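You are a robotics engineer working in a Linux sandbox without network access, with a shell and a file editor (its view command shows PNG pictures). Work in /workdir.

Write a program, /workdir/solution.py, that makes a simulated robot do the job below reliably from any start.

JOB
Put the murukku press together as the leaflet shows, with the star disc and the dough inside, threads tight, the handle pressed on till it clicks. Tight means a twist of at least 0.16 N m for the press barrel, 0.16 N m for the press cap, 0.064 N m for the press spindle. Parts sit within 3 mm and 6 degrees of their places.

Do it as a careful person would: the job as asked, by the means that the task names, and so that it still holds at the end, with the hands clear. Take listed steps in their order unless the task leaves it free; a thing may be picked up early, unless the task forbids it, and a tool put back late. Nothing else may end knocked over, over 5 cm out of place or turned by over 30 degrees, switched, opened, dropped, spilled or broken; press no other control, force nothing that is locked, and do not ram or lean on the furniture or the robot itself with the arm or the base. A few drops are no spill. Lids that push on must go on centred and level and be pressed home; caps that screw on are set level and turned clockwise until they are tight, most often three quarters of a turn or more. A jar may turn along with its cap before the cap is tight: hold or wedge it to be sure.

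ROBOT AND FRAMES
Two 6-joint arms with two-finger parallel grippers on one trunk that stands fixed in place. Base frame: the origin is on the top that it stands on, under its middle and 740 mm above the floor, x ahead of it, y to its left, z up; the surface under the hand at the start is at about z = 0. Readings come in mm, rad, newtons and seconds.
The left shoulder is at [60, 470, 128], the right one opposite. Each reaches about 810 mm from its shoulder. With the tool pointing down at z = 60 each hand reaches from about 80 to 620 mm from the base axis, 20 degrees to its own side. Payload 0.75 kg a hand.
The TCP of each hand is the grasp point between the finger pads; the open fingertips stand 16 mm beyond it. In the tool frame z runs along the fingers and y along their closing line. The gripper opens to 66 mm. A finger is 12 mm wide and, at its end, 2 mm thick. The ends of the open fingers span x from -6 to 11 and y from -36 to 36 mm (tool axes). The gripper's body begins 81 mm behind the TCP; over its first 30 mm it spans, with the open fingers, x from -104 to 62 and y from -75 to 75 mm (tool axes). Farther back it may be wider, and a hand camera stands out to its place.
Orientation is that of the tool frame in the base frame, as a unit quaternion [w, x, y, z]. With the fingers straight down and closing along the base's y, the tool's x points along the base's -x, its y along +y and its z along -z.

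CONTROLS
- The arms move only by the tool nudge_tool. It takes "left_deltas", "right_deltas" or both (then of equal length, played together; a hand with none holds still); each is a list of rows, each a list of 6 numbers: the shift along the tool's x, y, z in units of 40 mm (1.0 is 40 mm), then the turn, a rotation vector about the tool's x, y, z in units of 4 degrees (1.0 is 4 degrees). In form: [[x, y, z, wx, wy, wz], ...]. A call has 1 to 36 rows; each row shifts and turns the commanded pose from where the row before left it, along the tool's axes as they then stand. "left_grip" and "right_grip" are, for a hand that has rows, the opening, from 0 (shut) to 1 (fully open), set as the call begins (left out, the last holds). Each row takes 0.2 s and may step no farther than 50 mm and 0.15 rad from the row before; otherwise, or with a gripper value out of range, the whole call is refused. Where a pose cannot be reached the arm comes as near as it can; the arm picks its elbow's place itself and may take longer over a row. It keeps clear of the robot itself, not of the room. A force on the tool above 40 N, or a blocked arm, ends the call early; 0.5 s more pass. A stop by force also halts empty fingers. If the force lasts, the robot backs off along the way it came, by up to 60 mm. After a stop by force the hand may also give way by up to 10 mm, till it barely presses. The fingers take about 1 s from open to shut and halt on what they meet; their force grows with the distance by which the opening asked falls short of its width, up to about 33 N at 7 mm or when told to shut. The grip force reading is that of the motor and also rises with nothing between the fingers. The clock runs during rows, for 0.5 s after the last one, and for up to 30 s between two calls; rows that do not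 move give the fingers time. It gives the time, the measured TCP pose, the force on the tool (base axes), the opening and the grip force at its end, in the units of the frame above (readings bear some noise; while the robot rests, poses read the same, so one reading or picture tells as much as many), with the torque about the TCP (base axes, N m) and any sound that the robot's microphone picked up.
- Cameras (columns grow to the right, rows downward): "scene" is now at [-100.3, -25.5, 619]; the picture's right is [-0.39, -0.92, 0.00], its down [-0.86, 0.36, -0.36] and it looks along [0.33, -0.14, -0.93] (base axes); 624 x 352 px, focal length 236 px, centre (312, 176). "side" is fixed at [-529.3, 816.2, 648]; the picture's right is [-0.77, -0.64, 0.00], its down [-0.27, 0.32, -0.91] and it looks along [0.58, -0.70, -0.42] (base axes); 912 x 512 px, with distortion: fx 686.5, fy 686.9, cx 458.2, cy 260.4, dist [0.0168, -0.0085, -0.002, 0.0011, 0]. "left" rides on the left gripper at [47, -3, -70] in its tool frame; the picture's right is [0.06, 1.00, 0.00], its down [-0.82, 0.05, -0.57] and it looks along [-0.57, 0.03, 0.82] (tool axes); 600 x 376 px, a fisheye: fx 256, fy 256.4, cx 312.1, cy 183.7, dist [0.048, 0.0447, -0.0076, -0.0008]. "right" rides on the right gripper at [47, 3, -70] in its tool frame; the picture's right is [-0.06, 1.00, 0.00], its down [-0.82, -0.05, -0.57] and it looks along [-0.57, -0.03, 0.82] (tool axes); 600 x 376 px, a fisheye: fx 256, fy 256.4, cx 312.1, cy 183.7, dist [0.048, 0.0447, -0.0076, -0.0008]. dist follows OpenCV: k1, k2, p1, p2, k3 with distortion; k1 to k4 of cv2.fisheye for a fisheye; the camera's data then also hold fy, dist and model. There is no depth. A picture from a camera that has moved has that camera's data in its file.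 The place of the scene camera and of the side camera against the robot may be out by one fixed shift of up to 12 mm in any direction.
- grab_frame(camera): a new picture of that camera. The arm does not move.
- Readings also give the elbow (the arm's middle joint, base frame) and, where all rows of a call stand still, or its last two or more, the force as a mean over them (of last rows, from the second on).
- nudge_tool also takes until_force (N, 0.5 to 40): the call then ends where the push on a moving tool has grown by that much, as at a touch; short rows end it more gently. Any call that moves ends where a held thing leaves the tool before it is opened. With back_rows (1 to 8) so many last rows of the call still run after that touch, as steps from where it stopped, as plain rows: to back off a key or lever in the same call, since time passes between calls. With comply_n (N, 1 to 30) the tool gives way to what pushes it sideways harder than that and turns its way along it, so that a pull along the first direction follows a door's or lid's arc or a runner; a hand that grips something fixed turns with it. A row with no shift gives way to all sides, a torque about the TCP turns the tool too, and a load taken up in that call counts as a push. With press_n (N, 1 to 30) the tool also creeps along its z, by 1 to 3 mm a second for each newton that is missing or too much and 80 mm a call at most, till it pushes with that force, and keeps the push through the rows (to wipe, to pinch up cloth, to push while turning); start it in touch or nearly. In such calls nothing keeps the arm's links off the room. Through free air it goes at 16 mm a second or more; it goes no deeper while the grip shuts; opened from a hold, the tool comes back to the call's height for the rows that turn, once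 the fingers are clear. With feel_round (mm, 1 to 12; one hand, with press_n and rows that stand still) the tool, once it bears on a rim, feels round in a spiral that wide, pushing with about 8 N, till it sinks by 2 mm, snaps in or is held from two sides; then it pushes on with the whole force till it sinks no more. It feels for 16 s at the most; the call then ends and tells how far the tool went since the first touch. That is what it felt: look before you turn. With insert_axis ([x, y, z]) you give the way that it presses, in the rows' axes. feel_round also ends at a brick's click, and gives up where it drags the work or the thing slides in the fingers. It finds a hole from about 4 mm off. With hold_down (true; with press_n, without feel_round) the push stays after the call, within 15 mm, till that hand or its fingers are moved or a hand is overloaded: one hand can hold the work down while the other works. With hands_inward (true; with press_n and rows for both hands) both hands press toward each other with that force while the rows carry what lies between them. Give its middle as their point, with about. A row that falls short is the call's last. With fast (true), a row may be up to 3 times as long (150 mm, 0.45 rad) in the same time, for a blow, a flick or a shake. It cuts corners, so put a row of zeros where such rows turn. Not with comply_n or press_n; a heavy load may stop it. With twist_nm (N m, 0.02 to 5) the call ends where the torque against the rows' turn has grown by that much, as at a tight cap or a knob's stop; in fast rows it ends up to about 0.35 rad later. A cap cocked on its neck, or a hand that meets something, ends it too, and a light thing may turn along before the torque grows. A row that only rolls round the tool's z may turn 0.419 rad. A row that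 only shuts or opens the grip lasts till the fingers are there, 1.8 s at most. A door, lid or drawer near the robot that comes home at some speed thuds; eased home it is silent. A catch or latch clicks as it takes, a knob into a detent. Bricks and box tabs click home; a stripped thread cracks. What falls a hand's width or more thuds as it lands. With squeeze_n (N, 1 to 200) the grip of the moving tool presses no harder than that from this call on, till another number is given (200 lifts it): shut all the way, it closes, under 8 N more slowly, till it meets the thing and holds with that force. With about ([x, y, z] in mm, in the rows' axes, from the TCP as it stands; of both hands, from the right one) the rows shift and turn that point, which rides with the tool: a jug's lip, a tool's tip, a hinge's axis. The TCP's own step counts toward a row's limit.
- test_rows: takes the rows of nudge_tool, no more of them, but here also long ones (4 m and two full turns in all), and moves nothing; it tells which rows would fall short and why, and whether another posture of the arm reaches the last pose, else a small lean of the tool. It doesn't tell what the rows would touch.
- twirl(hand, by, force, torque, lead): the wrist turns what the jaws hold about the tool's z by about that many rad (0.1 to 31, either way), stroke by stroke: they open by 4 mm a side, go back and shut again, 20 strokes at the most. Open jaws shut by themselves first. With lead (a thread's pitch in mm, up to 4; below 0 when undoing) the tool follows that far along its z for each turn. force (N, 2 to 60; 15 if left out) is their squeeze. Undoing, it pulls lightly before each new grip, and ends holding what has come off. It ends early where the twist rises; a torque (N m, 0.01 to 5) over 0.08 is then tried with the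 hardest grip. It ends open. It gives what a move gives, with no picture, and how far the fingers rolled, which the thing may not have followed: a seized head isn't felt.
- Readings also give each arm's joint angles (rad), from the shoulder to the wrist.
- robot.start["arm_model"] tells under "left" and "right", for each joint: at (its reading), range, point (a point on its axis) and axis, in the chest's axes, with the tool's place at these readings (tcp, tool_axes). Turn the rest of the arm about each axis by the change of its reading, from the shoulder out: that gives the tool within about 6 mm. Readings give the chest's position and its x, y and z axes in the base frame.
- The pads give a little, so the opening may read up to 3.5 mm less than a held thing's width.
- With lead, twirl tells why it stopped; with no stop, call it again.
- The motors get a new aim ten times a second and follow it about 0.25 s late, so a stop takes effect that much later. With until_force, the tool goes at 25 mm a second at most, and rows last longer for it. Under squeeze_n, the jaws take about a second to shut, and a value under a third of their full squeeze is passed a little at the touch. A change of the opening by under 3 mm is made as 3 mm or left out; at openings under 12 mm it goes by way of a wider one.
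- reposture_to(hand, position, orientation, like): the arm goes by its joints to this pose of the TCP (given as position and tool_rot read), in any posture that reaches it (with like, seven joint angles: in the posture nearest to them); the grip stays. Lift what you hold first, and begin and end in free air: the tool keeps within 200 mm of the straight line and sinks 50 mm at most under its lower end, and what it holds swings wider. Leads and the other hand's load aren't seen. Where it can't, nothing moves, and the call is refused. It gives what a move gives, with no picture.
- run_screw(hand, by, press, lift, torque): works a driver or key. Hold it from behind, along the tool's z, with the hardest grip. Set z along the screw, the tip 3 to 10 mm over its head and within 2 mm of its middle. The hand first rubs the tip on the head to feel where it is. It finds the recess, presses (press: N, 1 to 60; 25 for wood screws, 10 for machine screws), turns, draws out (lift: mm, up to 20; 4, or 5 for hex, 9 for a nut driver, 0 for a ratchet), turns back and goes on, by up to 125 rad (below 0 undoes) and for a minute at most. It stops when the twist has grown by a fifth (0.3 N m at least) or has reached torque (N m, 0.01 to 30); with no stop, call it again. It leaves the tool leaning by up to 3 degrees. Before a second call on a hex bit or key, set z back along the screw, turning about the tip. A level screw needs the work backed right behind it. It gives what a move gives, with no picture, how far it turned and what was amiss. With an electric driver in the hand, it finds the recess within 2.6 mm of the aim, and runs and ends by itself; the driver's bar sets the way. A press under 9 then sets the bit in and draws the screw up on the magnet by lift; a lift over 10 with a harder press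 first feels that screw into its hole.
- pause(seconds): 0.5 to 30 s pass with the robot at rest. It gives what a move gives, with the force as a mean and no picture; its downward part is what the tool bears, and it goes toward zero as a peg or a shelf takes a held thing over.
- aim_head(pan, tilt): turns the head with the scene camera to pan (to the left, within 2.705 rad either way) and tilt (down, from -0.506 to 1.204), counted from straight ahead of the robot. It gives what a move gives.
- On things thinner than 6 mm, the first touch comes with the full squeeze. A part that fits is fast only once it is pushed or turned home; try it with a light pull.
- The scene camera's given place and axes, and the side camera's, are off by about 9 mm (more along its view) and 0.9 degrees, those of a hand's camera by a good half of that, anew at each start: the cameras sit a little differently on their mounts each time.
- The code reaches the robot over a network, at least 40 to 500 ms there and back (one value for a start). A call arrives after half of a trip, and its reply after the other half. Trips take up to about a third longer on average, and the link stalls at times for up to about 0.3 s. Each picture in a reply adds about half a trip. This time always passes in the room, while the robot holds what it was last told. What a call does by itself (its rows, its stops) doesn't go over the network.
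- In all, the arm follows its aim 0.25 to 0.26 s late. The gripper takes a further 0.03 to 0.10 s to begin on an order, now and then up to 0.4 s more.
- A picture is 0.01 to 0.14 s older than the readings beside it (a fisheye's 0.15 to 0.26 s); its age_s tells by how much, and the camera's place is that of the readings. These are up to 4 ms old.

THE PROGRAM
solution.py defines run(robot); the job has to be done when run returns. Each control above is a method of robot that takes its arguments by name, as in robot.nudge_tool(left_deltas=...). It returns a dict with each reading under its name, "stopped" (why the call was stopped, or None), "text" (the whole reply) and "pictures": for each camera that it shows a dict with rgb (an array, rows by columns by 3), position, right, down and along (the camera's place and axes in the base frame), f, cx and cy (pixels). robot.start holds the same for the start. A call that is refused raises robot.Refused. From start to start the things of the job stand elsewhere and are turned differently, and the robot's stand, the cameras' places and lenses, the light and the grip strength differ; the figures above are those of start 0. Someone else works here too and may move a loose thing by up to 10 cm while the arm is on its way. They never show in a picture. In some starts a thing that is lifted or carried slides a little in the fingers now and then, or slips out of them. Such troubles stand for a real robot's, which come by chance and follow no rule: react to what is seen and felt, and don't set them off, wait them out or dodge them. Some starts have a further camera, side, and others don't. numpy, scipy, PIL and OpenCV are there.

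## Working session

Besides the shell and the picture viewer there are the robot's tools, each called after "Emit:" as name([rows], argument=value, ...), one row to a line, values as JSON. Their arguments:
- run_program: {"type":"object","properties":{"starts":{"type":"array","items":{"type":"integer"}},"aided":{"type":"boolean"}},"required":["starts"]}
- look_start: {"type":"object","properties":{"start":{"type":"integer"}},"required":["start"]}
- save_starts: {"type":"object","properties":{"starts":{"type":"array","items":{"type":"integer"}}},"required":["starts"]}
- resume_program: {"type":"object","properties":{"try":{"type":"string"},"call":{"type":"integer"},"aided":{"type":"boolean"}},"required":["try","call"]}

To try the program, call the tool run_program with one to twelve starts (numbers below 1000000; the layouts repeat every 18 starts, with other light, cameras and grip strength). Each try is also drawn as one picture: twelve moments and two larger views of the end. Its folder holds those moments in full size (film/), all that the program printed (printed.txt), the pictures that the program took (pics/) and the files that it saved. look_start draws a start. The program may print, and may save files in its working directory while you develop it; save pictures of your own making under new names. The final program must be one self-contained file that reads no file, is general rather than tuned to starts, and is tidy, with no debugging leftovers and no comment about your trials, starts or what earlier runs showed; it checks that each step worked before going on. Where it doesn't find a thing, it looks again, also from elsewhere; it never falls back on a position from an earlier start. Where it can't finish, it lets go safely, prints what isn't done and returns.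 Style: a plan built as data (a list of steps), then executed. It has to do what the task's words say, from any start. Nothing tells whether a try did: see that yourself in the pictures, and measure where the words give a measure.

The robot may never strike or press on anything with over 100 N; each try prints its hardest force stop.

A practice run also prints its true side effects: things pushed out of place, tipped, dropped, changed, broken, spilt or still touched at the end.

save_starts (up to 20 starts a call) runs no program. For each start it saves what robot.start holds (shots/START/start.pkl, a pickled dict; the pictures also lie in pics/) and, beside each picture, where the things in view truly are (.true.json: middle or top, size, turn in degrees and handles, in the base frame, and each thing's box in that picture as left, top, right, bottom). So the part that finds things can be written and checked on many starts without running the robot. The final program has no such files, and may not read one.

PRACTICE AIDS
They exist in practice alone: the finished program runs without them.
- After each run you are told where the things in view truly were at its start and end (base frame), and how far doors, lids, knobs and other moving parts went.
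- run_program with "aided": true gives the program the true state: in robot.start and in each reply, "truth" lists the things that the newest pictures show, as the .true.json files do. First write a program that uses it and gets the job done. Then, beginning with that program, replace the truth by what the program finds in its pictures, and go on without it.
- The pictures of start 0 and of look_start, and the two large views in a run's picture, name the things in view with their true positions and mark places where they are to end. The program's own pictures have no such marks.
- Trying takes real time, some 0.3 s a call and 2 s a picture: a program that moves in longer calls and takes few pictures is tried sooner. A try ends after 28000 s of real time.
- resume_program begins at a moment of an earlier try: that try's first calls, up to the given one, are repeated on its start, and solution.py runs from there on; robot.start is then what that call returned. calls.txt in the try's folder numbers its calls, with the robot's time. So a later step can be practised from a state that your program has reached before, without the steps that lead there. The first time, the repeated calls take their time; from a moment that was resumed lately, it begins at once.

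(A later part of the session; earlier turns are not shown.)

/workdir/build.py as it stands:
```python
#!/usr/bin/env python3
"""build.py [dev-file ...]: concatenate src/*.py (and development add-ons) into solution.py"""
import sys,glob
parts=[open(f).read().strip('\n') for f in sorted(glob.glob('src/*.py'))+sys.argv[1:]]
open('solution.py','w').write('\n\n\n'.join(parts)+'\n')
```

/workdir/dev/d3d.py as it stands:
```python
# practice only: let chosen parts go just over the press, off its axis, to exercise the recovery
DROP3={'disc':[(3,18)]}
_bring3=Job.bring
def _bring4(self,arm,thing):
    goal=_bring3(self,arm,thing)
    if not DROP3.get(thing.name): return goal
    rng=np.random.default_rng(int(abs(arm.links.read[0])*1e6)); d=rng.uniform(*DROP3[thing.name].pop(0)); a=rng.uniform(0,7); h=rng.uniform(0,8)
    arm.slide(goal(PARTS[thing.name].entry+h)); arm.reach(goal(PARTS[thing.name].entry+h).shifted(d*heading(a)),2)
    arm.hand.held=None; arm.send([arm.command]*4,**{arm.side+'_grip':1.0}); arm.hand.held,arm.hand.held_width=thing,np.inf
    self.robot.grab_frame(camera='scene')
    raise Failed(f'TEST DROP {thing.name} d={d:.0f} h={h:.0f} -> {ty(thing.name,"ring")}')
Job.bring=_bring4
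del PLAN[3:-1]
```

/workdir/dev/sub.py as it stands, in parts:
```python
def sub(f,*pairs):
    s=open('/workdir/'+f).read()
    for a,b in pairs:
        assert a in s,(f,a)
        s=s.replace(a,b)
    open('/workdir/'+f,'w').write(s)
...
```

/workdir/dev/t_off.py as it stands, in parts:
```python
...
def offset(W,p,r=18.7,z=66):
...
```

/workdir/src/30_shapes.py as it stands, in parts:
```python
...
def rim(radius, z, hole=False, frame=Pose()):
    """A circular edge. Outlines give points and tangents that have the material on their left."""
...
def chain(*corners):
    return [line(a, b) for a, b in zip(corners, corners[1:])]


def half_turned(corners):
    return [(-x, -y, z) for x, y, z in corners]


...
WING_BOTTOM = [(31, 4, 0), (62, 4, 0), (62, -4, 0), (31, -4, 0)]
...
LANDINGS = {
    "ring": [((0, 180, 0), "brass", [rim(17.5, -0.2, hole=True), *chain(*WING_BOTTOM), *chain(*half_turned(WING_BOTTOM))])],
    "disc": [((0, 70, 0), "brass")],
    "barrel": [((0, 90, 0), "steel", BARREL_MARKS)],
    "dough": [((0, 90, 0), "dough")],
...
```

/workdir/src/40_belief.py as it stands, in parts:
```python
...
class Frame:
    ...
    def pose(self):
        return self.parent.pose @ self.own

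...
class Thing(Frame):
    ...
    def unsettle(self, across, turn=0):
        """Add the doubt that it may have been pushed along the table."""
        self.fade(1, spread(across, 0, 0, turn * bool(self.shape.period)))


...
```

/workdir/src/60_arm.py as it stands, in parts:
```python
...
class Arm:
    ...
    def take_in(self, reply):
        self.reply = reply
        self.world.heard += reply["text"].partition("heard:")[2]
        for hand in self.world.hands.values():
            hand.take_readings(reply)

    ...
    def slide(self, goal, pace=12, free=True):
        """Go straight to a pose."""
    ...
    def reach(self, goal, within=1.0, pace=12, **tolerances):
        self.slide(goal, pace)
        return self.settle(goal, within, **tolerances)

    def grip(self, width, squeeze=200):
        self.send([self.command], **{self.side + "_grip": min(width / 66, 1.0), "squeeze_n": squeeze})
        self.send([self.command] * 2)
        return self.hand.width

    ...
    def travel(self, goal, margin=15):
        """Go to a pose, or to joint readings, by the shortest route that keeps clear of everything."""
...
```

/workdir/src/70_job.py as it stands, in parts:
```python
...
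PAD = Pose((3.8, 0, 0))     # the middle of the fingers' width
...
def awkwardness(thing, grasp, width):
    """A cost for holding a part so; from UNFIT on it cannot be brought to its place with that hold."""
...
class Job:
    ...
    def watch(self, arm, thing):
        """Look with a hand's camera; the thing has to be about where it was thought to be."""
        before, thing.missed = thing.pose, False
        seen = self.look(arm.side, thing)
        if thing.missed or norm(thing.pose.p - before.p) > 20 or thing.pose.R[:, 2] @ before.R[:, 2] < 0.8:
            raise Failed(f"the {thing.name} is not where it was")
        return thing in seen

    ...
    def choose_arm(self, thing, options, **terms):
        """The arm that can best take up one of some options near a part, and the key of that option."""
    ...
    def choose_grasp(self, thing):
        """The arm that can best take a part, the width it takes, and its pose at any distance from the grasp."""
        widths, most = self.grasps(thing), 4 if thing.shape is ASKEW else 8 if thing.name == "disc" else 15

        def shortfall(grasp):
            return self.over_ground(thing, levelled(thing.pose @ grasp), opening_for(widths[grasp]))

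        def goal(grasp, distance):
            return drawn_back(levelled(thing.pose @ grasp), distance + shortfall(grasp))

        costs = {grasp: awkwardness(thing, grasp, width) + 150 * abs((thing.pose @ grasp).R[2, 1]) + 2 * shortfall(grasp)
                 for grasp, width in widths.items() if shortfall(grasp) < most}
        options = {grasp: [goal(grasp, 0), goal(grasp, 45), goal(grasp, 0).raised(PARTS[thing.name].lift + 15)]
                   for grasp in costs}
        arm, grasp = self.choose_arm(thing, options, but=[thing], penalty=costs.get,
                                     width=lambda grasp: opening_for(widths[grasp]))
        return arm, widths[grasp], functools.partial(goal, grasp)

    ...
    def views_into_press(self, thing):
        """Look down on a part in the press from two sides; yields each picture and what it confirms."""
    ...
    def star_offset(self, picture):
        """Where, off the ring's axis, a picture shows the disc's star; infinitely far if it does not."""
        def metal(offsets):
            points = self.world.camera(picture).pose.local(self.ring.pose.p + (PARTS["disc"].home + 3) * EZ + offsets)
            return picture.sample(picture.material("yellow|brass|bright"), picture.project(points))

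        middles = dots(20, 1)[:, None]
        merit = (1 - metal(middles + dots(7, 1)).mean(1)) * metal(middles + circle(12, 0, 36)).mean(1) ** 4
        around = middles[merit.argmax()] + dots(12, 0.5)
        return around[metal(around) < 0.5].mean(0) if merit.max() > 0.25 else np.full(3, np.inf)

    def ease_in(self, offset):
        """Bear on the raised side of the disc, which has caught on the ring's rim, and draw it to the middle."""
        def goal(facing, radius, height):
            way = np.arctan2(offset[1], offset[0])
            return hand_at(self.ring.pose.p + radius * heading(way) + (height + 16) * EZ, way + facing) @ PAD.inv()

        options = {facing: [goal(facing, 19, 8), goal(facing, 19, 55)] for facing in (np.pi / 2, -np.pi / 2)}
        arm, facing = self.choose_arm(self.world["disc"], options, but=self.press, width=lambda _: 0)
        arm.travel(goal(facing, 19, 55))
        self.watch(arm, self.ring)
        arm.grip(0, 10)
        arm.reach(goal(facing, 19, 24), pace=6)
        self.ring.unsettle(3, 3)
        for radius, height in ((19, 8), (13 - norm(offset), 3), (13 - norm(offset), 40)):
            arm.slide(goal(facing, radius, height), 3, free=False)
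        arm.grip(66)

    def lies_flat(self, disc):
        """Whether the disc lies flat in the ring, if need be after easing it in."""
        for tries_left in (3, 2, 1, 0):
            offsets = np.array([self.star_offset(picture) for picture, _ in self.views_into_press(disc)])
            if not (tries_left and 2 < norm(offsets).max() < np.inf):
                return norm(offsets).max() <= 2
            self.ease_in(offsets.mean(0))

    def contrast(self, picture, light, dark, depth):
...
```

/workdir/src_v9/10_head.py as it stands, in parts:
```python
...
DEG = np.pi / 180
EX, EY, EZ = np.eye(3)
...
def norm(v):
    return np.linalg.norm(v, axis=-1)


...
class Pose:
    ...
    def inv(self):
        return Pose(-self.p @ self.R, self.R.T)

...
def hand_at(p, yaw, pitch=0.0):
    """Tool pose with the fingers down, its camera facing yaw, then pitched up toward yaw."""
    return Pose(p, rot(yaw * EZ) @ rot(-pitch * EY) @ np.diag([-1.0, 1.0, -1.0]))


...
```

View /workdir/v/a.png

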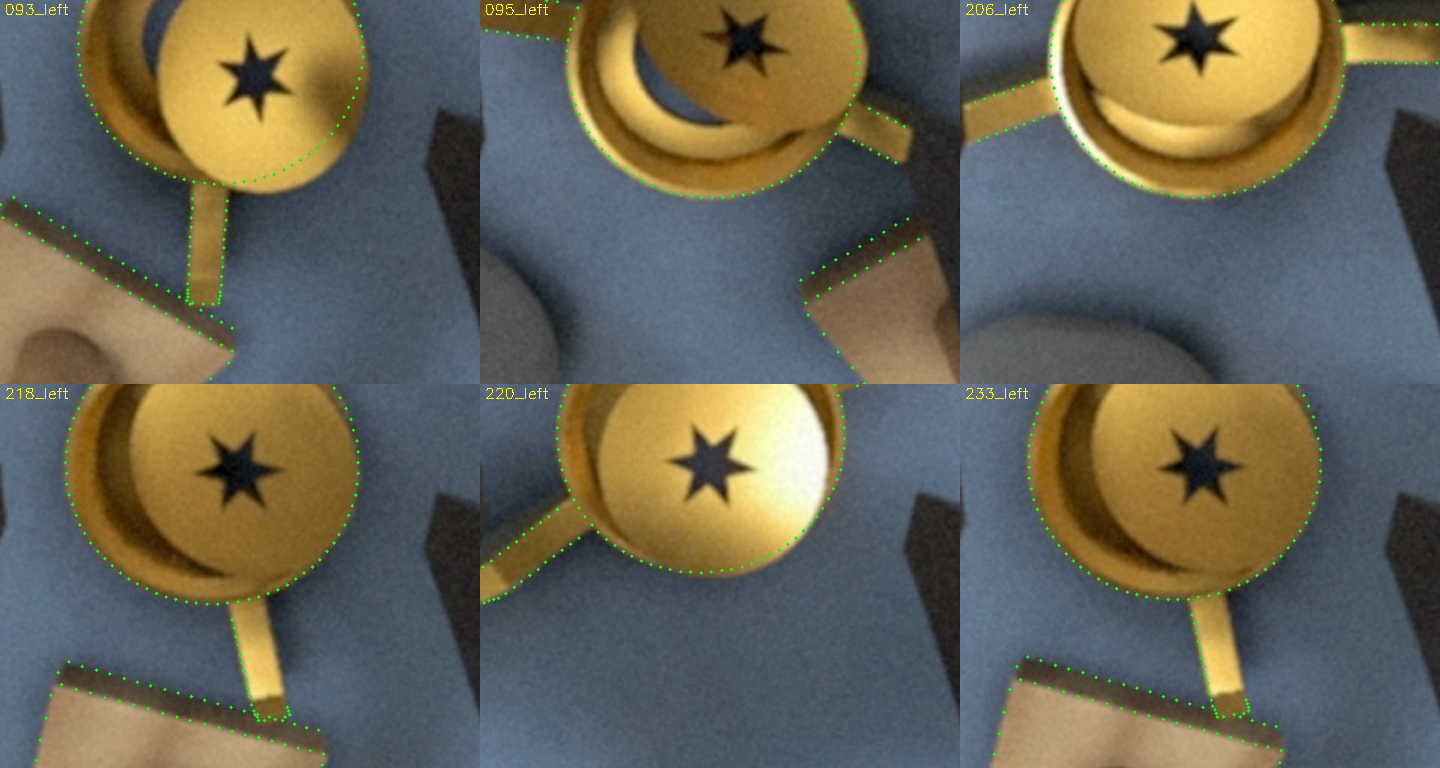

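```bash
cd /workdir && cat src/60_arm.py
```

```text
# ---------------------------------------------------------------------------------------------
# Motion
# ---------------------------------------------------------------------------------------------

def row(a, b):
    """The nudge_tool row from one commanded pose to the next."""
    step = a.step_to(b)
    return [float(v) for v in np.r_[step[:3] @ a.R / 40, step[3:] @ a.R / (4 * DEG)]]


def eased(length, pace):
    """Shares of a way, row by row, that begin and end gently."""
    count = int(np.ceil(length / pace * np.pi / 2)) + 1
    return (1 - np.cos(np.pi * np.arange(1, count + 1) / count)) / 2


class Arm:
    """Moves one hand to true poses.

    A joint rests off its command by gravity and friction. That lag, after turning up and after
    turning down, is added to the command; what remains is corrected from the readings.
    """

    LAG = np.array([[-5.5, 3, 4, -2, -1.5, -3.5], [5.5, 0, 17, 2, 1.5, 3.5]]) / 1000
    LAG_PER_METRE = np.outer([10, 55], np.eye(6)[1]) / 1000
    STIFFNESS = np.array([43, 265, 227, 10, 37, 10]) * 1000
    LARGE = np.arange(6) < 3

    def __init__(self, robot, world, side):
        self.robot, self.world, self.side = robot, world, side
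        self.hand = world.hands[side]
        self.links = self.hand.links
        self.clockwise = self.links.clockwise
        self.reply = robot.start
        self.choice, self.shunned = None, []     # the pose chosen last, and those that led to trouble
        self.lose_step()

    def lag(self, angles):
        points = self.links.forward(angles)[1]
        return self.LAG + self.LAG_PER_METRE * norm((points[4] - points[1])[:2]) / 1000

    def lose_step(self):
        """The command has been set to the measured pose; the next free moves show it more exactly."""
        self.command = self.links.read - np.clip(0, *self.lag(self.links.read))

    def take_in(self, reply):
        self.reply = reply
        self.world.heard += reply["text"].partition("heard:")[2]
        for hand in self.world.hands.values():
            hand.take_readings(reply)

    def send(self, commands, **options):
        """Play joint commands as rows; tells why they were stopped, if so."""
        poses = [self.links.forward(command)[0] for command in [self.command, *commands]]
        rows, stopped = [row(a, b) for a, b in zip(poses, poses[1:])], None
        while rows and not stopped:
            self.take_in(self.robot.nudge_tool(**{self.side + "_deltas": rows[:36]}, **options))
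            rows, stopped = rows[36:], self.reply["stopped"]
            self.command = commands[len(commands) - len(rows) - 1]
            if stopped:
                self.lose_step()
            elif "out of reach" in self.reply["text"]:
                self.regain_step()
                raise Failed(f"the {self.side} arm fell short")
        if "left the tool" in (stopped or ""):
            self.hand.held_width = np.inf
        if self.hand.lost_hold:
            raise Failed(f"the {self.hand.held.name} slipped out of the {self.side} hand")
        return stopped

    def regain_step(self):
        """Command the arm to where it is."""
        position, orientation, angles = (self.reply[f"{self.side}_{key}"] for key in ("position", "tool_rot", "joint angles"))
        self.command = self.links.read
        with contextlib.suppress(self.robot.Refused):
            self.take_in(self.robot.reposture_to(hand=self.side, position=position, orientation=orientation, like=angles))

    def angles_for(self, pose, near=None):
        """The joint readings at which the tool truly has this pose, or None."""
        links = self.links
        near = links.read if near is None else near
        angles = links.inverse((pose @ self.hand.own.inv()).shifted(-links.shift), near + links.offsets)
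        if angles is None:
            return None
        angles = angles - links.offsets
        inside = (angles > links.limits[:, 0] + 0.05) & (angles < links.limits[:, 1] - 0.05)
        plain = angles[2] > 0.28 and abs(angles[3]) < 2.5 and angles[4] > 0.2
        return angles if inside.all() and plain else None

    def posture_for(self, pose):
        """As angles_for, but whatever the posture is now."""
        guess = self.links.guess(pose.shifted(-self.links.shift))
        return None if guess is None else self.angles_for(pose, guess - self.links.offsets)

    def posture_over(self, point, roll=0.0):
        """Joint readings for the fingers straight down at a point, with a given roll of the wrist."""
        dx, dy = (point - self.links.points[0])[:2]
        angles = self.posture_for(hand_at(point, np.arctan2(dy, dx)))
        return None if angles is None else np.r_[angles[:5], roll]

    def pose_at(self, angles):
        return self.links.forward(angles + self.links.offsets)[0].shifted(self.links.shift) @ self.hand.own

    def drive(self, path, free=True, **options):
        """Go through a list of joint readings. Unless free, something may hold the tool back."""
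        links, commands = self.links, [self.command]
        start = turned_at = links.read
        way = np.zeros(6)
        for angles in path:
            turning = abs(angles - turned_at) > 0.0008
            way[turning] = np.sign(angles - turned_at)[turning]
            turned_at = np.where(turning, angles, turned_at)
            up, down = self.lag(angles)
            commands.append(np.where(way > 0, angles - up, np.where(way < 0, angles - down, commands[-1])))
        if free:
            # Left at the verge of sliding, the large joints would creep on.
            commands += [commands[-1]] * 2 + [np.where(self.LARGE, angles - (up + down) / 2, commands[-1])]
        stopped = self.send(commands[1:], **options)
        if stopped or (free and norm(np.array(self.reply[self.side + "_force"])) > 12):
            raise Failed(f"the {self.side} hand met something")
        if free:
            miss = links.read - path[-1]
            trust = np.where((abs(links.read - start) > 0.03) | (abs(miss) > 0.012), 0.85, 0.6)
            self.command = self.command + miss * trust * (way != 0)

    def press(self, force, rows=3):
        """Bear down where the tool is, with no push to any side."""
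        angles = self.links.read
        (up, down), J = self.lag(angles), self.links.rates(angles)[1]
        wrench = np.r_[self.reply[self.side + "_force"], 1000 * np.array(self.reply[self.side + "_torque"])]
        goal = angles - (up + down) / 2
        goal[1:3] = (self.command + wrench @ J / self.STIFFNESS)[1:3]
        goal[1] += (force > 0 and wrench[2] < 2) * (down - up)[1] / 2
        goal -= force * J[2] / self.STIFFNESS
        rows = max(rows, int(norm(goal - self.command) / 0.03))
        self.send([*np.linspace(self.command, goal, rows + 1)[1:], goal, goal])

    def turn(self, angle, pace, sink=0.0, **options):
        """Roll the tool clockwise and lower it by sink on the way."""
        change = np.zeros(6)
        change[1], change[5] = -sink / self.links.rates(self.links.read)[1][2, 1], self.clockwise * angle
        count = int(np.ceil(abs(angle) / pace))
        return self.send(np.linspace(self.command, self.command + change, count + 1)[1:], **options)

    def flick(self, shift):
        """Dart toward a shift, and come to rest half way."""
        turn = np.linalg.solve(self.links.rates(self.links.read)[1], np.r_[shift, 0, 0, 0])
        self.drive([self.links.read + share * turn for share in (1, 0.5, 0.5)], free=False, fast=True)

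    def slide(self, goal, pace=12, free=True):
        """Go straight to a pose."""
        start = self.hand.pose
        step, path = start.step_to(goal), [self.links.read]
        for share in eased(max(norm(step[:3]), norm(step[3:]) * pace / 0.11), pace):
            path.append(self.angles_for(start.moved(step * share), path[-1]))
            if path[-1] is None:
                raise Failed(f"the {self.side} arm cannot reach {goal.p.round()}")
        self.drive(path[1:], free)

    def settle(self, goal, within=1.0, tip=(0, 0, 0), height=1.5):
        """Bring the tool, or a point that rides with it, to a pose closely. Gives the miss."""
        for attempt in range(9):
            pose = self.hand.pose
            step, lever = pose.step_to(goal), pose.R @ tip
            miss = step[:3] + np.cross(step[3:], lever)
            slack = 1 + attempt / 4
            coarse = (abs(miss[2]) > height * slack or norm(miss[:2]) > 3.5 * slack
                      or norm(step[3:5]) > 1.2 * DEG * slack or abs(miss[:2] @ pose.R[:2, 2]) > within * slack)
            turned = abs(step[5]) > 1.2 * DEG
            if attempt == 8 or not (coarse or turned or norm(miss[:2]) > within):
                return miss
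            # The large joints stick, so the wrist takes over what is too fine for them.
            J = self.links.rates(self.links.read + self.links.offsets)[1]
            J[:3] += np.cross(J[3:].T, lever).T
            weights = np.array([1, 1, 0.7, 40, 40, 20])
            J, wanted = J * weights[:, None], np.r_[miss, step[3:]] * weights
            turn = np.linalg.solve(J.T @ J + np.eye(6), J.T @ wanted)
            used = abs(turn) > np.array([3, 3, 3, 0, 0, 12]) / 1000
            used &= coarse | ~self.LARGE
            turn[:] = 0
            turn[used] = np.linalg.solve(J[:, used].T @ J[:, used] + np.eye(used.sum()), J[:, used].T @ wanted)
            self.drive([self.links.read + turn * share for share in eased(max(norm(miss), 60 * norm(turn)), 6)])

    def reach(self, goal, within=1.0, pace=12, **tolerances):
        self.slide(goal, pace)
        return self.settle(goal, within, **tolerances)

    def grip(self, width, squeeze=200):
        self.send([self.command], **{self.side + "_grip": min(width / 66, 1.0), "squeeze_n": squeeze})
        self.send([self.command] * 2)
        return self.hand.width

    def gaps(self, angles, obstacles, width=None):
        """Distances of hand, forearm and load from the table and from each obstacle."""
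        hand, pose = self.hand, self.pose_at(angles)
        points = pose @ hand_shape(round(hand.width if width is None else width)).surface
        joints = self.links.forward(angles + self.links.offsets)[1] + self.links.shift
        forearm = np.linspace(joints[2], joints[4], 10)[:, None] + 35 * np.vstack([np.eye(3), -np.eye(3)])
        points = np.vstack([points, *forearm])
        if hand.held:
            points = np.vstack([points, pose @ hand.held.own @ hand.held.shape.surface])
        return np.array([points[:, 2].min()] + [shape.gap(at.local(points)) for shape, at in obstacles])

    def strain(self, angles, roll=None):
        """A cost for a posture with the wrist wrung, nearly straight, or far from a given roll."""
        rolled = angles[5]
        return (3 * abs(angles[3]) + 40 * max(0.5 - angles[4], angles[4] - 2.0, 0) + 200 * max(abs(rolled) - 2.92, 0)
                + (2 * abs(rolled) + abs(rolled - self.links.read[5]) if roll is None else 3 * abs(rolled - roll)))

    def choose(self, options, but=(), width=lambda key: None, roll=None, penalty=lambda key: 0):
        """Of some options, each a list of tool poses, the key of that with most room and least strain."""
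        obstacles, best, chosen = self.world.obstacles(self.hand, but), np.inf, None
        for key in sorted(options, key=penalty):
            if penalty(key) > best:
                break
            postures = [self.posture_for(pose) for pose in options[key]]
            if all(angles is not None for angles in postures):
                gaps = np.min([self.gaps(angles, obstacles, width(key)) for angles in postures], axis=0)
                steps = [options[key][0].step_to(pose) for pose in self.shunned]
                cost = (penalty(key) + self.strain(postures[0], roll) + (np.maximum(25 - gaps, 0) ** 2).sum() / 12
                        + 20 * sum(norm(step[:3]) < 8 and norm(step[3:]) < 20 * DEG for step in steps))
                if gaps[0] > -2 and gaps[1:].min() > 0.5 and cost < best:
                    best, chosen = cost, key
        if chosen is None:
            raise Failed(f"no room for the {self.side} hand")
        self.choice = options[chosen][0]
        return chosen

    def shun_choice(self):
        if self.choice:
            self.shunned.append(self.choice)
        self.choice = None

    def has_room(self, pose, room):
        angles = self.posture_for(pose)
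        return angles is not None and self.gaps(angles, self.world.obstacles(self.hand)).min() > room

    def between(self, a, b):
        """Joint readings row by row from a to b."""
        poses = [self.links.forward(a + (b - a) * share)[0] for share in np.linspace(0, 1, 5)]
        steps = np.array([p.step_to(q) for p, q in zip(poses, poses[1:])])
        length = 4 * max(norm(steps[:, :3]).max() / 32, norm(steps[:, 3:]).max() / 0.125)
        return [a + (b - a) * share for share in eased(length, 1)]

    def rise_to(self, height):
        """Lift the hand by shoulder and wrist, which works even where the arm is stretched."""
        ways = [self.links.read - lift * np.array([0, 1, 0, 0, 0.7, 0]) for lift in np.arange(0, 0.45, 0.02)]
        goal = min(ways, key=lambda angles: abs(self.pose_at(angles).p[2] - height))
        self.drive(self.between(self.links.read, goal))

    def travel(self, goal, margin=15):
        """Go to a pose, or to joint readings, by the shortest route that keeps clear of everything."""
        goal = self.posture_for(goal) if isinstance(goal, Pose) else goal
        if goal is None:
            raise Failed(f"the {self.side} arm does not reach so far")
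        obstacles, start = self.world.obstacles(self.hand), self.links.read

        nodes = {("start", 0): start, ("goal", 0): goal}
        for (end, _), angles in list(nodes.items()):
            pose = self.pose_at(angles)
            nodes |= {(end, rise): self.angles_for(pose.raised(rise), angles) for rise in (25, 55, 90, 130, 180)}
            if pose.tilt < 160 * DEG:
                nodes |= {(end, -back): self.angles_for(drawn_back(pose, back), angles) for back in (50, 110)}
        for x, y, z in itertools.product((-40, 130, 220), (130, 250), (170, 260)):
            nodes["via", x, y, z] = self.posture_over(np.array([x, SIDE[self.side] * y, z]), (start[5] + goal[5]) / 2)
        places = {key: self.pose_at(angles).p for key, angles in nodes.items() if angles is not None}
        ups, downs, vias = ([key for key in places if key[0] == kind] for kind in ("start", "goal", "via"))
        routes = [list(dict.fromkeys([("start", 0), up, *via, down, ("goal", 0)]))
                  for up in ups for down in downs for via in [()] + [(v,) for v in vias]]
        routes.sort(key=lambda route: sum(norm(places[a] - places[b]) + 30 for a, b in zip(route, route[1:])))
        ends = {key: self.gaps(nodes[key], obstacles).min() for key in (("start", 0), ("goal", 0))}

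        @functools.lru_cache(maxsize=None)
        def lack(a, b):
            """How much a leg comes nearer than it should; close to a tight end less is asked."""
            worst = 0.0
            for angles in self.between(nodes[a], nodes[b])[::-1]:
                place = self.pose_at(angles).p
                asked = min([margin] + [gap - 2 + 0.2 * norm(place - places[key]) for key, gap in ends.items()])
                worst = max(worst, asked - self.gaps(angles, obstacles).min())
                if worst > 0.6 * margin:
                    break
            return worst

        for allowed in (0, 0.3 * margin, 0.6 * margin):
            for route in routes:
                legs = list(zip(route, route[1:]))
                if all(lack(a, b) <= allowed for a, b in legs):
                    return self.drive([angles for a, b in legs for angles in self.between(nodes[a], nodes[b])])
        raise Failed(f"no clear way for the {self.side} hand to {places['goal', 0].round()}")
```

```bash
cd /workdir && cat > /tmp/e.py <<'EOF'
import sys; sys.path.insert(0,'dev')
from sub import *
sub('src/70_job.py',
('''a picture shows the disc's star; infinitely far if it does not."""''','''a picture shows the disc's star, if it does."""'''),
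('''if merit.max() > 0.25 else np.full(3, np.inf)''','''if merit.max() > 0.25 else None'''),
('''((19, 8), (13 - norm(offset), 3), (13 - norm(offset), 40))''','''((19, 14), (3 - norm(offset), 8), (3 - norm(offset), 40))'''),
('''            offsets = np.array([self.star_offset(picture) for picture, _ in self.views_into_press(disc)])
            if not (tries_left and 2 < norm(offsets).max() < np.inf):
                return norm(offsets).max() <= 2
            self.ease_in(offsets.mean(0))
''','''            sightings = [self.star_offset(picture) for picture, _ in self.views_into_press(disc)]
            offsets = [offset for offset in sightings if offset is not None]
            askew = [offset for offset in offsets if norm(offset) > 3]
            if not (askew and tries_left):
                return len(offsets) > 0 and not askew
            self.ease_in(askew[tries_left % len(askew)])
'''),
('''        costs = {grasp: awkwardness(thing, grasp, width) + 150 * abs((thing.pose @ grasp).R[2, 1]) + 2 * shortfall(grasp)
                 for grasp, width in widths.items() if shortfall(grasp) < most}
''','''        def cost(grasp):
            lopsided = abs((thing.pose @ grasp).R[2, 1])
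            return awkwardness(thing, grasp, widths[grasp]) + 150 * lopsided + 2 * shortfall(grasp)

        costs = {grasp: cost(grasp) for grasp in widths if shortfall(grasp) < most}
'''))
sub('src/60_arm.py',
('''        position, orientation, angles = (self.reply[f"{self.side}_{key}"] for key in ("position", "tool_rot", "joint angles"))
        self.command = self.links.read
        with contextlib.suppress(self.robot.Refused):
            self.take_in(self.robot.reposture_to(hand=self.side, position=position, orientation=orientation, like=angles))
''','''        place, turn, angles = (self.reply[f"{self.side}_{key}"] for key in ("position", "tool_rot", "joint angles"))
        self.command = self.links.read
        with contextlib.suppress(self.robot.Refused):
            self.take_in(self.robot.reposture_to(hand=self.side, position=place, orientation=turn, like=angles))
'''))
sub('src/30_shapes.py',
('''    "ring": [((0, 180, 0), "brass", [rim(17.5, -0.2, hole=True), *chain(*WING_BOTTOM), *chain(*half_turned(WING_BOTTOM))])],
''','''    "ring": [((0, 180, 0), "brass",
              [rim(17.5, -0.2, hole=True), *chain(*WING_BOTTOM), *chain(*half_turned(WING_BOTTOM))])],
'''))
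EOF
python3 /tmp/e.py; awk 'length>120{print FILENAME": "FNR}' src/*.py; grep -n "star" dev/hook.py
```

```text
2:_TN={'press foot ring':'ring','star disc':'disc','roll of dough':'dough','press piston':'piston','press barrel':'barrel','press cap':'cap','press spindle':'spindle','press handle':'handle','steel saucer':'saucer','spindle holder':'spindle holder','disc holder':'disc holder'}
20:    def __init__(s,robot): s.real=robot; s.start=robot.start; s.Refused=robot.Refused; s.n=0; s.t=0; s.truth={}; s.log=open('calls.log','w'); s.note(robot.start); s.calls=[]
36:            extra=' | '.join(l for l in r['text'].split('\n') if l and not l.startswith(known)) if name!='grab_frame' else ''
90:_so=Job.star_offset
92:    r=_so(self,p); note('star',r[:2],ty('disc','ring')); return r
93:Job.star_offset=_so2
```

```bash
cd /workdir && sed -i "s/note('star',r\[:2\],/note('star',None if r is None else r[:2],/" dev/hook.py && ./build.py dev/hook.py dev/d3d.py && cat dev/hook.py | sed -n 60,140p
```

```text
    im=cv2.resize((255*(picture.rgb[...,::-1]/255.)**.8).astype(np.uint8),None,fx=2,fy=2,interpolation=cv2.INTER_CUBIC)
    o=[]
    for t in found:
        s=_SIGHTS[t.name]
        for u in picture.project((cam.pose.inv()@t.pose)@s.X): cv2.circle(im,tuple(int(v) for v in np.round(u*2+.5)),1,(0,255,0),-1)
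        n,T=REC.truth.get(t.name,(-1,None)); e=''
        if n==REC.n and 'holder' not in t.name and t.name!='saucer': e='['+','.join(f'{v:.1f}' for v in t.pose@(T['size'][2]/2*EZ)-T['centre'])+']'
        mv=was[t].step_to(t.own); big=norm(mv[:3])>4 or norm(mv[3:])>3*DEG
        o.append(f"{_short(t.name)}:{s.fitting:.2f}{e}"+(f"MOVED{mv[:3].round().astype(int).tolist()}{(mv[3:]/DEG).round().astype(int).tolist()}".replace(' ','') if big else ''))
    cv2.imwrite(name+'.jpg',im)
    miss=[f"{_short(n)}(m{m[-1][0]:.2f},c{m[-1][1]:.1f}{',f%.2f'%_SIGHTS[n].fitting if n in _SIGHTS else ''}){'!'*self[n].missed}" for n,m in _MATCH.items() if n in self.things and self[n] not in found]
    REC.log.write(f"   LOOK {name[6:]} d={norm(d[:3]):.1f}/{norm(d[3:])/DEG:.1f} {' '.join(o)}{' MISS '+' '.join(miss) if miss else ''}\n"); REC.log.flush()
    return found
World.update=_logged_update
def note(*a):
    REC.log.write(f'>>> @{REC.n} '+' '.join(map(str,a))+'\n'); REC.log.flush()
def say(*a):
    _bi.print(f'@{REC.n}',*[x if "Traceback" in str(x) or "File" in str(x) or "TEST" in str(x) else str(x)[:90] for x in a]); note(*a)
print=say
def ty(*names): return ' '.join(f"{n[:4]}@{REC.truth[n][0]} {[int(v) for v in REC.truth[n][1]['centre'][:2]]} yaw{REC.truth[n][1]['yaw']:.0f} z{REC.truth[n][1]['foot_top_z'][0]:.0f} t{REC.truth[n][1]['tilt']}" for n in names if n in REC.truth)
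def _traced(name):
    f=getattr(Job,name)
    def g(self,*a,**k):
        r=f(self,*a,**k); W=self.world
        t=next((W[x] if isinstance(x,str) else x for x in a if isinstance(x,(str,Thing))),None)
        e=f"{t.name} est{self.in_press(t).p} t{t.pose.tilt/DEG:.1f} y{self.in_press(t).yaw/DEG:.0f} turned={self.turned.get(t,0):.2f}" if t else ''
        note(name,e,'|',ty(*dict.fromkeys([t.name if t else 'ring','ring']))); return r
    setattr(Job,name,g)
for _n in ('make_room','pick_up','examine','fetch','bring','inspect','set_on','grip_in_press','stroke','tighten','press_home','take_off'):
    _traced(_n)
_so=Job.star_offset
def _so2(self,p):
    r=_so(self,p); note('star',None if r is None else r[:2],ty('disc','ring')); return r
Job.star_offset=_so2
_do=Job.dough_offset
def _do2(self):
    r=_do(self); T=REC.truth; note('DOUGH',r[:2],'%.1f'%norm(r),'true',(np.array(T['dough'][1]['centre'])-T['barrel'][1]['centre'])[:2] if T else ''); return r
Job.dough_offset=_do2
def _loud(f):
    def g(*a,**k):
        try: return f(*a,**k)
        except Failed as e:
            if f.__name__=='recover': note('RECOVER FAILED',e)
            raise
        except Exception: say(_tb.format_exc()[-500:]); raise
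    return g
PLAN[:]=[(t,_loud(f),*a) for t,f,*a in PLAN]; Job.recover=_loud(Job.recover)
_carry_out=carry_out
def carry_out(job,title,*a):
    pics,job.pictures=job.pictures,{}; dump((job,[s[0] for s in PLAN].index(title)),f'state_{REC.n}.pkl'); job.pictures=pics; note('STEP',title,f't={REC.t} cpu={_time.process_time():.0f}')
    return _carry_out(job,title,*a)
_run=run
RESUME=None
def run(robot):
    global REC
    REC=robot=Recorder(robot)
    try:
        if RESUME:
            job,first=load(RESUME,robot); REC.n=int(RESUME.split('_')[-1][:-4])
            for step in PLAN[first:]:
                if not carry_out(job,*step): job.give_up(); say('GAVE UP'); break
        else: _run(robot)
        note('END',f't={REC.t} cpu={_time.process_time():.0f}')
    except Exception:
        say(_tb.format_exc()[-700:])
    finally:
        _pk.dump(REC.calls,open('calls.pkl','wb'))
```

Emit:
run_program(starts=[68,66,71,62,65], aided=true)

```text
start 68: the program ran to its end; ended at 201 s after 114 calls; force stops 0; side effects: none; picture: runs/060_start68/film.png
truly, at the start (base frame, mm): press foot ring middle [143.0, 78.0, 12.0], turned -75.0 degrees; star disc middle [29.0, 229.0, 28.0], turned -87.0 degrees; roll of dough middle [231.0, 350.0, 40.0], turned -105.0 degrees; press piston middle [20.0, -100.0, 16.0], turned -65.0 degrees; press barrel middle [222.0, 223.0, 53.0], turned -67.0 degrees; press cap middle [31.0, -232.0, 13.0], turned -127.0 degrees; press spindle middle [145.0, -99.0, 63.0], turned -94.0 degrees; press handle middle [136.0, -214.0, 28.0], turned -94.0 degrees; steel saucer middle [231.0, 350.0, 6.0], turned -105.0 degrees; fine-hole disc middle [25.0, 312.0, 28.0], turned -87.0 degrees; murukku press leaflet middle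 [426.0, -81.0, 133.0], turned -107.0 degrees; disc holder middle [29.0, 229.0, 13.0], turned -87.0 degrees; spindle holder middle [139.0, -174.0, 19.0], turned -94.0 degrees; ribbon disc middle [34.0, 146.0, 28.0], turned -87.0 degrees
truly, at the end (base frame, mm): press foot ring middle [133.0, 7.0, 12.0], turned -60.0 degrees; star disc middle [134.0, 7.0, 6.0], turned -41.0 degrees; roll of dough middle [231.0, 350.0, 40.0], turned -105.0 degrees; press piston middle [20.0, -100.0, 16.0], turned -65.0 degrees; press barrel middle [222.0, 223.0, 53.0], turned -67.0 degrees; press cap middle [31.0, -232.0, 13.0], turned -127.0 degrees; press spindle middle [145.0, -99.0, 63.0], turned -94.0 degrees; press handle middle [136.0, -214.0, 28.0], turned -94.0 degrees; fine-hole disc middle [25.0, 312.0, 28.0], turned -87.0 degrees; spindle holder middle [139.0, -174.0, 19.0], turned -94.0 degrees; steel saucer middle [231.0, 350.0, 6.0], turned -105.0 degrees; disc holder middle [29.0, 229.0, 13.0], turned -87.0 degrees; ribbon disc middle [34.0, 146.0, 28.0], turned -87.0 degrees; murukku press leaflet middle [426.0, -81.0, 133.0], turned -107.0 degrees
@81 lay the star disc into the ring: TEST DROP disc d=17 h=1 -> disc@81 [138, 5] yaw-43 z0 t21 ring@81 [133, 7] yaw-60 z0 t0
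@114 The press is assembled.

start 66: the program ran to its end; ended at 899 s after 459 calls; force stops 0; side effects: none; picture: runs/060_start66/film.png
truly, at the start (base frame, mm): press foot ring middle [128.0, -20.0, 12.0], turned -54.0 degrees; star disc middle [7.0, 208.0, 28.0], turned -94.0 degrees; roll of dough middle [167.0, 305.0, 40.0], turned -91.0 degrees; press piston middle [-74.0, -104.0, 16.0], turned -104.0 degrees; press barrel middle [206.0, 176.0, 53.0], turned -78.0 degrees; press cap middle [-3.0, -304.0, 13.0], turned -120.0 degrees; press spindle middle [199.0, -159.0, 63.0], turned -119.0 degrees; press handle middle [143.0, -259.0, 28.0], turned -119.0 degrees; murukku press leaflet middle [416.0, -52.0, 133.0], turned -102.0 degrees; spindle holder middle [162.0, -224.0, 19.0], turned -119.0 degrees; steel saucer middle [167.0, 305.0, 6.0], turned -91.0 degrees; ribbon disc middle [2.0, 125.0, 28.0], turned -94.0 degrees; disc holder middle [7.0, 208.0, 13.0], turned -94.0 degrees; fine-hole disc middle [12.0, 291.0, 28.0], turned -94.0 degrees
truly, at the end (base frame, mm): press foot ring middle [125.0, -7.0, 12.0], turned -55.0 degrees; star disc middle [124.0, -7.0, 6.0], turned -76.0 degrees; roll of dough middle [167.0, 305.0, 40.0], turned -91.0 degrees; press piston middle [-74.0, -104.0, 16.0], turned -104.0 degrees; press barrel middle [206.0, 176.0, 53.0], turned -78.0 degrees; press cap middle [-3.0, -304.0, 13.0], turned -120.0 degrees; press spindle middle [199.0, -159.0, 63.0], turned -119.0 degrees; press handle middle [143.0, -259.0, 28.0], turned -119.0 degrees; spindle holder middle [162.0, -224.0, 19.0], turned -119.0 degrees; steel saucer middle [167.0, 305.0, 6.0], turned -91.0 degrees; fine-hole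 disc middle [12.0, 291.0, 28.0], turned -94.0 degrees; disc holder middle [7.0, 208.0, 13.0], turned -94.0 degrees; ribbon disc middle [2.0, 125.0, 28.0], turned -94.0 degrees; murukku press leaflet middle [416.0, -52.0, 133.0], turned -102.0 degrees
@45 lay the star disc into the ring: TEST DROP disc d=8 h=5 -> disc@45 [126, -13] yaw-78 z1 t24 ring@45 [128, -20] yaw-54 z0 t0
@124 lay the star disc into the ring: the fingers missed the disc
@202 lay the star disc into the ring: the disc is not where it was
@275 lay the star disc into the ring: the disc is not where it was
@358 lay the star disc into the ring: the fingers missed the disc
@429 lay the star disc into the ring: the disc is not where it was
@459 The press is assembled.

start 71: the program ran to its end; ended at 1814 s after 913 calls; force stops 0; side effects: none; picture: runs/060_start71/film.png
truly, at the start (base frame, mm): press foot ring middle [160.0, 57.0, 12.0], turned -97.0 degrees; star disc middle [6.0, 237.0, 28.0], turned -88.0 degrees; roll of dough middle [217.0, 403.0, 40.0], turned -70.0 degrees; press piston middle [127.0, -53.0, 16.0], turned -84.0 degrees; press barrel middle [161.0, 212.0, 53.0], turned -73.0 degrees; press cap middle [43.0, -238.0, 13.0], turned -64.0 degrees; press spindle middle [238.0, -164.0, 63.0], turned -109.0 degrees; press handle middle [200.0, -273.0, 28.0], turned -109.0 degrees; murukku press leaflet middle [456.0, 141.0, 133.0], turned -103.0 degrees; spindle holder middle [213.0, -235.0, 19.0], turned -109.0 degrees; steel saucer middle [217.0, 403.0, 6.0], turned -70.0 degrees; ribbon disc middle [8.0, 154.0, 28.0], turned -88.0 degrees; disc holder middle [6.0, 237.0, 13.0], turned -88.0 degrees
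truly, at the end (base frame, mm): press foot ring middle [195.0, -13.0, 12.0], turned -96.0 degrees; star disc middle [201.0, -11.0, 13.0], turned -64.0 degrees; roll of dough middle [217.0, 403.0, 40.0], turned -70.0 degrees; press piston middle [127.0, -53.0, 16.0], turned -84.0 degrees; press barrel middle [161.0, 212.0, 53.0], turned -73.0 degrees; press cap middle [43.0, -238.0, 13.0], turned -64.0 degrees; press spindle middle [238.0, -164.0, 63.0], turned -109.0 degrees; press handle middle [200.0, -273.0, 28.0], turned -109.0 degrees; spindle holder middle [213.0, -235.0, 19.0], turned -109.0 degrees; fine-hole disc middle [3.0, 320.0, 28.0], turned -88.0 degrees; disc holder middle [6.0, 237.0, 13.0], turned -88.0 degrees; steel saucer middle [217.0, 403.0, 6.0], turned -70.0 degrees; ribbon disc middle [8.0, 154.0, 28.0], turned -88.0 degrees; murukku press leaflet middle [456.0, 141.0, 133.0], turned -103.0 degrees
@77 lay the star disc into the ring: TEST DROP disc d=9 h=5 -> disc@77 [204, -14] yaw-66 z1 t24 ring@77 [198, -17] yaw-97 z0 t0
@110 lay the star disc into the ring: the fingers missed the disc
@187 lay the star disc into the ring: the fingers missed the disc
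@262 lay the star disc into the ring: the fingers missed the disc
@339 lay the star disc into the ring: the fingers missed the disc
@422 lay the star disc into the ring: the fingers missed the disc
@513 lay the star disc into the ring: the fingers missed the disc
@595 lay the star disc into the ring: the fingers missed the disc
@676 lay the star disc into the ring: the fingers missed the disc
@756 lay the star disc into the ring: the fingers missed the disc
@832 lay the star disc into the ring: the fingers missed the disc
@909 lay the star disc into the ring: the fingers missed the disc
@913 Not done: lay the star disc into the ring; take the hands away

start 62: the program ran to its end; ended at 1870 s after 928 calls; force stops 0; side effects: none; picture: runs/060_start62/film.png
truly, at the start (base frame, mm): press foot ring middle [114.0, -23.0, 12.0], turned -101.0 degrees; star disc middle [22.0, 217.0, 28.0], turned -116.0 degrees; roll of dough middle [224.0, 286.0, 40.0], turned -75.0 degrees; press piston middle [-17.0, -161.0, 16.0], turned -96.0 degrees; press barrel middle [229.0, 112.0, 53.0], turned -91.0 degrees; press cap middle [-8.0, -288.0, 13.0], turned -62.0 degrees; press spindle middle [259.0, -150.0, 63.0], turned -95.0 degrees; press handle middle [248.0, -265.0, 28.0], turned -95.0 degrees; murukku press leaflet middle [465.0, -5.0, 133.0], turned -102.0 degrees; steel saucer middle [224.0, 286.0, 6.0], turned -75.0 degrees; spindle holder middle [252.0, -225.0, 19.0], turned -95.0 degrees; fine-hole disc middle [59.0, 292.0, 28.0], turned -116.0 degrees; disc holder middle [22.0, 217.0, 13.0], turned -116.0 degrees; ribbon disc middle [-15.0, 143.0, 28.0], turned -116.0 degrees
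truly, at the end (base frame, mm): press foot ring middle [110.0, -31.0, 12.0], turned -102.0 degrees; star disc middle [113.0, -27.0, 12.0], turned -70.0 degrees; roll of dough middle [224.0, 286.0, 40.0], turned -75.0 degrees; press piston middle [-17.0, -161.0, 16.0], turned -96.0 degrees; press barrel middle [229.0, 112.0, 53.0], turned -91.0 degrees; press cap middle [-8.0, -288.0, 13.0], turned -62.0 degrees; press spindle middle [259.0, -150.0, 63.0], turned -95.0 degrees; press handle middle [248.0, -265.0, 28.0], turned -95.0 degrees; fine-hole disc middle [59.0, 292.0, 28.0], turned -116.0 degrees; steel saucer middle [224.0, 286.0, 6.0], turned -75.0 degrees; spindle holder middle [252.0, -225.0, 19.0], turned -95.0 degrees; disc holder middle [22.0, 217.0, 13.0], turned -116.0 degrees; ribbon disc middle [-15.0, 143.0, 28.0], turned -116.0 degrees; murukku press leaflet middle [465.0, -5.0, 133.0], turned -102.0 degrees
@44 lay the star disc into the ring: TEST DROP disc d=10 h=1 -> disc@44 [117, -19] yaw-61 z0 t18 ring@44 [114, -23] yaw-101 z0 t0
@123 lay the star disc into the ring: the fingers missed the disc
@206 lay the star disc into the ring: the fingers missed the disc
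@287 lay the star disc into the ring: the fingers missed the disc
@371 lay the star disc into the ring: the fingers missed the disc
@451 lay the star disc into the ring: the fingers missed the disc
@539 lay the star disc into the ring: the fingers missed the disc
@605 lay the star disc into the ring: the left arm cannot reach [115. -36.  68.]
@687 lay the star disc into the ring: the fingers missed the disc
@765 lay the star disc into the ring: the fingers missed the disc
@843 lay the star disc into the ring: the fingers missed the disc
@923 lay the star disc into the ring: the fingers missed the disc
@928 Not done: lay the star disc into the ring; take the hands away

start 65: the program ran to its end; ended at 1116 s after 574 calls; force stops 0; side effects: none; picture: runs/060_start65/film.png
truly, at the start (base frame, mm): press foot ring middle [158.0, -60.0, 12.0], turned -87.0 degrees; star disc middle [30.0, 230.0, 28.0], turned -91.0 degrees; roll of dough middle [280.0, 225.0, 40.0], turned -61.0 degrees; press piston middle [16.0, -155.0, 16.0], turned -115.0 degrees; press barrel middle [209.0, 74.0, 53.0], turned -66.0 degrees; press cap middle [-8.0, -297.0, 13.0], turned -78.0 degrees; press spindle middle [206.0, -201.0, 63.0], turned -103.0 degrees; press handle middle [179.0, -313.0, 28.0], turned -103.0 degrees; murukku press leaflet middle [427.0, -145.0, 133.0], turned -87.0 degrees; steel saucer middle [280.0, 225.0, 6.0], turned -61.0 degrees; spindle holder middle [189.0, -274.0, 19.0], turned -103.0 degrees; ribbon disc middle [29.0, 147.0, 28.0], turned -91.0 degrees; disc holder middle [30.0, 230.0, 13.0], turned -91.0 degrees; fine-hole disc middle [32.0, 313.0, 28.0], turned -91.0 degrees
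truly, at the end (base frame, mm): press foot ring middle [159.0, -75.0, 12.0], turned 100.0 degrees; star disc middle [163.0, -77.0, 12.0], turned -50.0 degrees; roll of dough middle [280.0, 226.0, 40.0], turned -61.0 degrees; press piston middle [16.0, -155.0, 16.0], turned -115.0 degrees; press barrel middle [263.0, 108.0, 25.0], turned -54.0 degrees; press cap middle [-9.0, -297.0, 13.0], turned -77.0 degrees; press spindle middle [206.0, -201.0, 63.0], turned -103.0 degrees; press handle middle [179.0, -313.0, 28.0], turned -103.0 degrees; spindle holder middle [189.0, -274.0, 19.0], turned -103.0 degrees; steel saucer middle [280.0, 228.0, 6.0], turned -60.0 degrees; fine-hole disc middle [32.0, 313.0, 28.0], turned -91.0 degrees; disc holder middle [30.0, 230.0, 13.0], turned -91.0 degrees; murukku press leaflet middle [427.0, -145.0, 133.0], turned -87.0 degrees; ribbon disc middle [29.0, 147.0, 28.0], turned -91.0 degrees
@71 lay the star disc into the ring: TEST DROP disc d=8 h=3 -> disc@71 [160, -37] yaw-61 z1 t18 ring@71 [156, -34] yaw92 z0 t0
@146 lay the star disc into the ring: the fingers missed the disc
@171 lay the star disc into the ring: the left hand met something
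@252 lay the star disc into the ring: the fingers missed the disc
@325 lay the star disc into the ring: the fingers missed the disc
@399 lay the star disc into the ring: the fingers missed the disc
@430 lay the star disc into the ring: the fingers missed the disc
@438 lay the star disc into the ring: neither hand can get at the disc
@451 lay the star disc into the ring: neither hand can get at the disc
@468 lay the star disc into the ring: the disc is not where it was
@496 lay the star disc into the ring: the fingers missed the disc
@570 lay the star disc into the ring: the fingers missed the disc
@574 Not done: lay the star disc into the ring; take the hands away
```

```bash
cd /workdir && cat > /tmp/e.py <<'EOF'
import sys; sys.path.insert(0,'dev')
from sub import *
s=open('src/70_job.py').read()
a=s.index('    def ease_in('); b=s.index('    def lies_flat(')
s=s[:a]+'''    def ease_in(self, offset):
        """Nudge the disc's raised edge off the ring's rim, by closing the fingers just over the rim."""
        def goal(yaw, height):
            return hand_at(self.ring.pose.p + (height + 16) * EZ, yaw) @ PAD.inv()

        yaws = np.arctan2(offset[1], offset[0]) + np.array([90, -90]) * DEG
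        options = {yaw: [goal(yaw, 16), goal(yaw, 55)] for yaw in yaws}
        arm, yaw = self.choose_arm(self.world["disc"], options, but=self.press, width=lambda _: 66)
        arm.grip(66)
        arm.travel(goal(yaw, 55))
        self.watch(arm, self.ring)
        for height in (16.5, 18, 19.5):
            arm.reach(goal(yaw, height), pace=6, height=0.7)
            over_rim = arm.grip(44, 10) < 54
            arm.grip(66)
            if over_rim:
                break
        self.ring.unsettle(3, 3)
        arm.slide(goal(yaw, 45))

'''+s[b:]
open('src/70_job.py','w').write(s)
EOF
python3 /tmp/e.py; ./build.py dev/hook.py dev/d3d.py; dev/show.sh 060_start65 146 172 200 | grep -v "^  L" | tail -22; grep -o "barr:[0-9.]*\[[^]]*\]MOVED[^ ]*\|LOOK [0-9]*_[a-z]* .*barr([^)]*)!" runs/060_start65/calls.log | cut -c1-20 | head
```

```text
147 {left: 4} t=278.9 p=[153.4,-17.8,64.8] f=[-0.1,-0.4,-1.7] w=65.6 g=0.1 
148 {left: 4} t=280.3 p=[153.3,-17.5,81.5] f=[-0.3,-0.3,-2.6] w=65.6 g=0.0 
151 {left: 1, left_grip: 1.0, sq: 200} t=282.7 p=[153.3,-17.5,81.5] f=[0.6,-0.5,-1.6] w=65.6 g=0.0 
152 {left: 2} t=283.7 p=[153.3,-17.5,81.5] f=[-0.5,0.1,-1.4] w=65.6 g=0.1 
153 {left: 8} t=285.9 p=[152.5,7.4,90.1] f=[0.7,-4.1,0.2] w=65.6 g=0.0 
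>>> @154 examine disc est[12.2  0.6 34.9] t22.1 y124 turned=0.00 | disc@154 [160, -35] yaw-58 z1 t17 ring@154 [156, -34] yaw93 z0 t0
155 {left: 1, left_grip: 1.0, sq: 200} t=288.4 p=[152.5,7.4,90.0] f=[0.6,-2.6,0.3] w=65.6 g=0.1 
156 {left: 2} t=289.4 p=[152.5,7.4,90.0] f=[1.5,-2.7,-0.2] w=65.6 g=0.1 
157 {left: 17} t=293.5 p=[179.8,2.6,142.4] f=[-0.1,-2.1,0.9] w=65.6 g=0.0 
159 {left: 9} t=296.5 p=[182.5,-9.1,81.1] f=[-0.1,-0.9,1.6] w=65.6 g=0.1 
161 {left: 8} t=299.2 p=[178.1,-15.2,60.8] f=[-1.9,-0.8,4.8] w=65.6 g=0.0 
162 {left: 7} t=301.2 p=[179.7,-12.5,51.0] f=[-1.7,-0.4,7.4] w=65.6 g=0.1 
163 {left: 5} t=302.9 p=[179.6,-12.5,50.7] f=[-4.1,0.5,7.6] w=65.6 g=0.1 
164 {left: 5} t=304.5 p=[180.6,-12.7,50.5] f=[-2.3,0.5,6.6] w=65.6 g=0.2 
165 {left: 5} t=306.1 p=[180.6,-12.7,50.1] f=[-2.9,1.8,3.6] w=65.6 g=0.0 
166 {left: 5} t=307.7 p=[180.6,-13.1,50.0] f=[-1.2,-0.1,6.2] w=65.6 g=0.0 
167 {left: 5} t=309.4 p=[180.7,-13.1,50.0] f=[-2.3,-0.9,6.2] w=65.6 g=0.1 
168 {left: 5} t=311.0 p=[180.8,-13.2,50.1] f=[-2.0,0.5,6.2] w=65.6 g=0.0 
169 {left: 5} t=312.6 p=[180.8,-13.3,50.1] f=[-3.0,-0.6,6.1] w=65.6 g=0.2 
171 {left: 8} t=315.3 p=[177.2,-23.4,46.0] f=[-1.3,0.9,14.2] w=65.6 g=0.0 
>>> @171 lay the star disc into the ring: the left hand met something
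172 {left: 4} t=316.7 p=[191.2,-12.3,51.8] f=[-0.8,0.2,-2.4] w=65.6 g=0.0 
barr:0.64[-4.5,0.1,-
barr:0.81[-2.9,-4.2,
LOOK 241_left d=0.6/
LOOK 304_scene d=0.3
LOOK 312_left d=0.4/
LOOK 378_scene d=0.3
LOOK 402_scene d=0.2
LOOK 403_scene d=0.1
LOOK 433_scene d=0.2
LOOK 434_scene d=0.1
```

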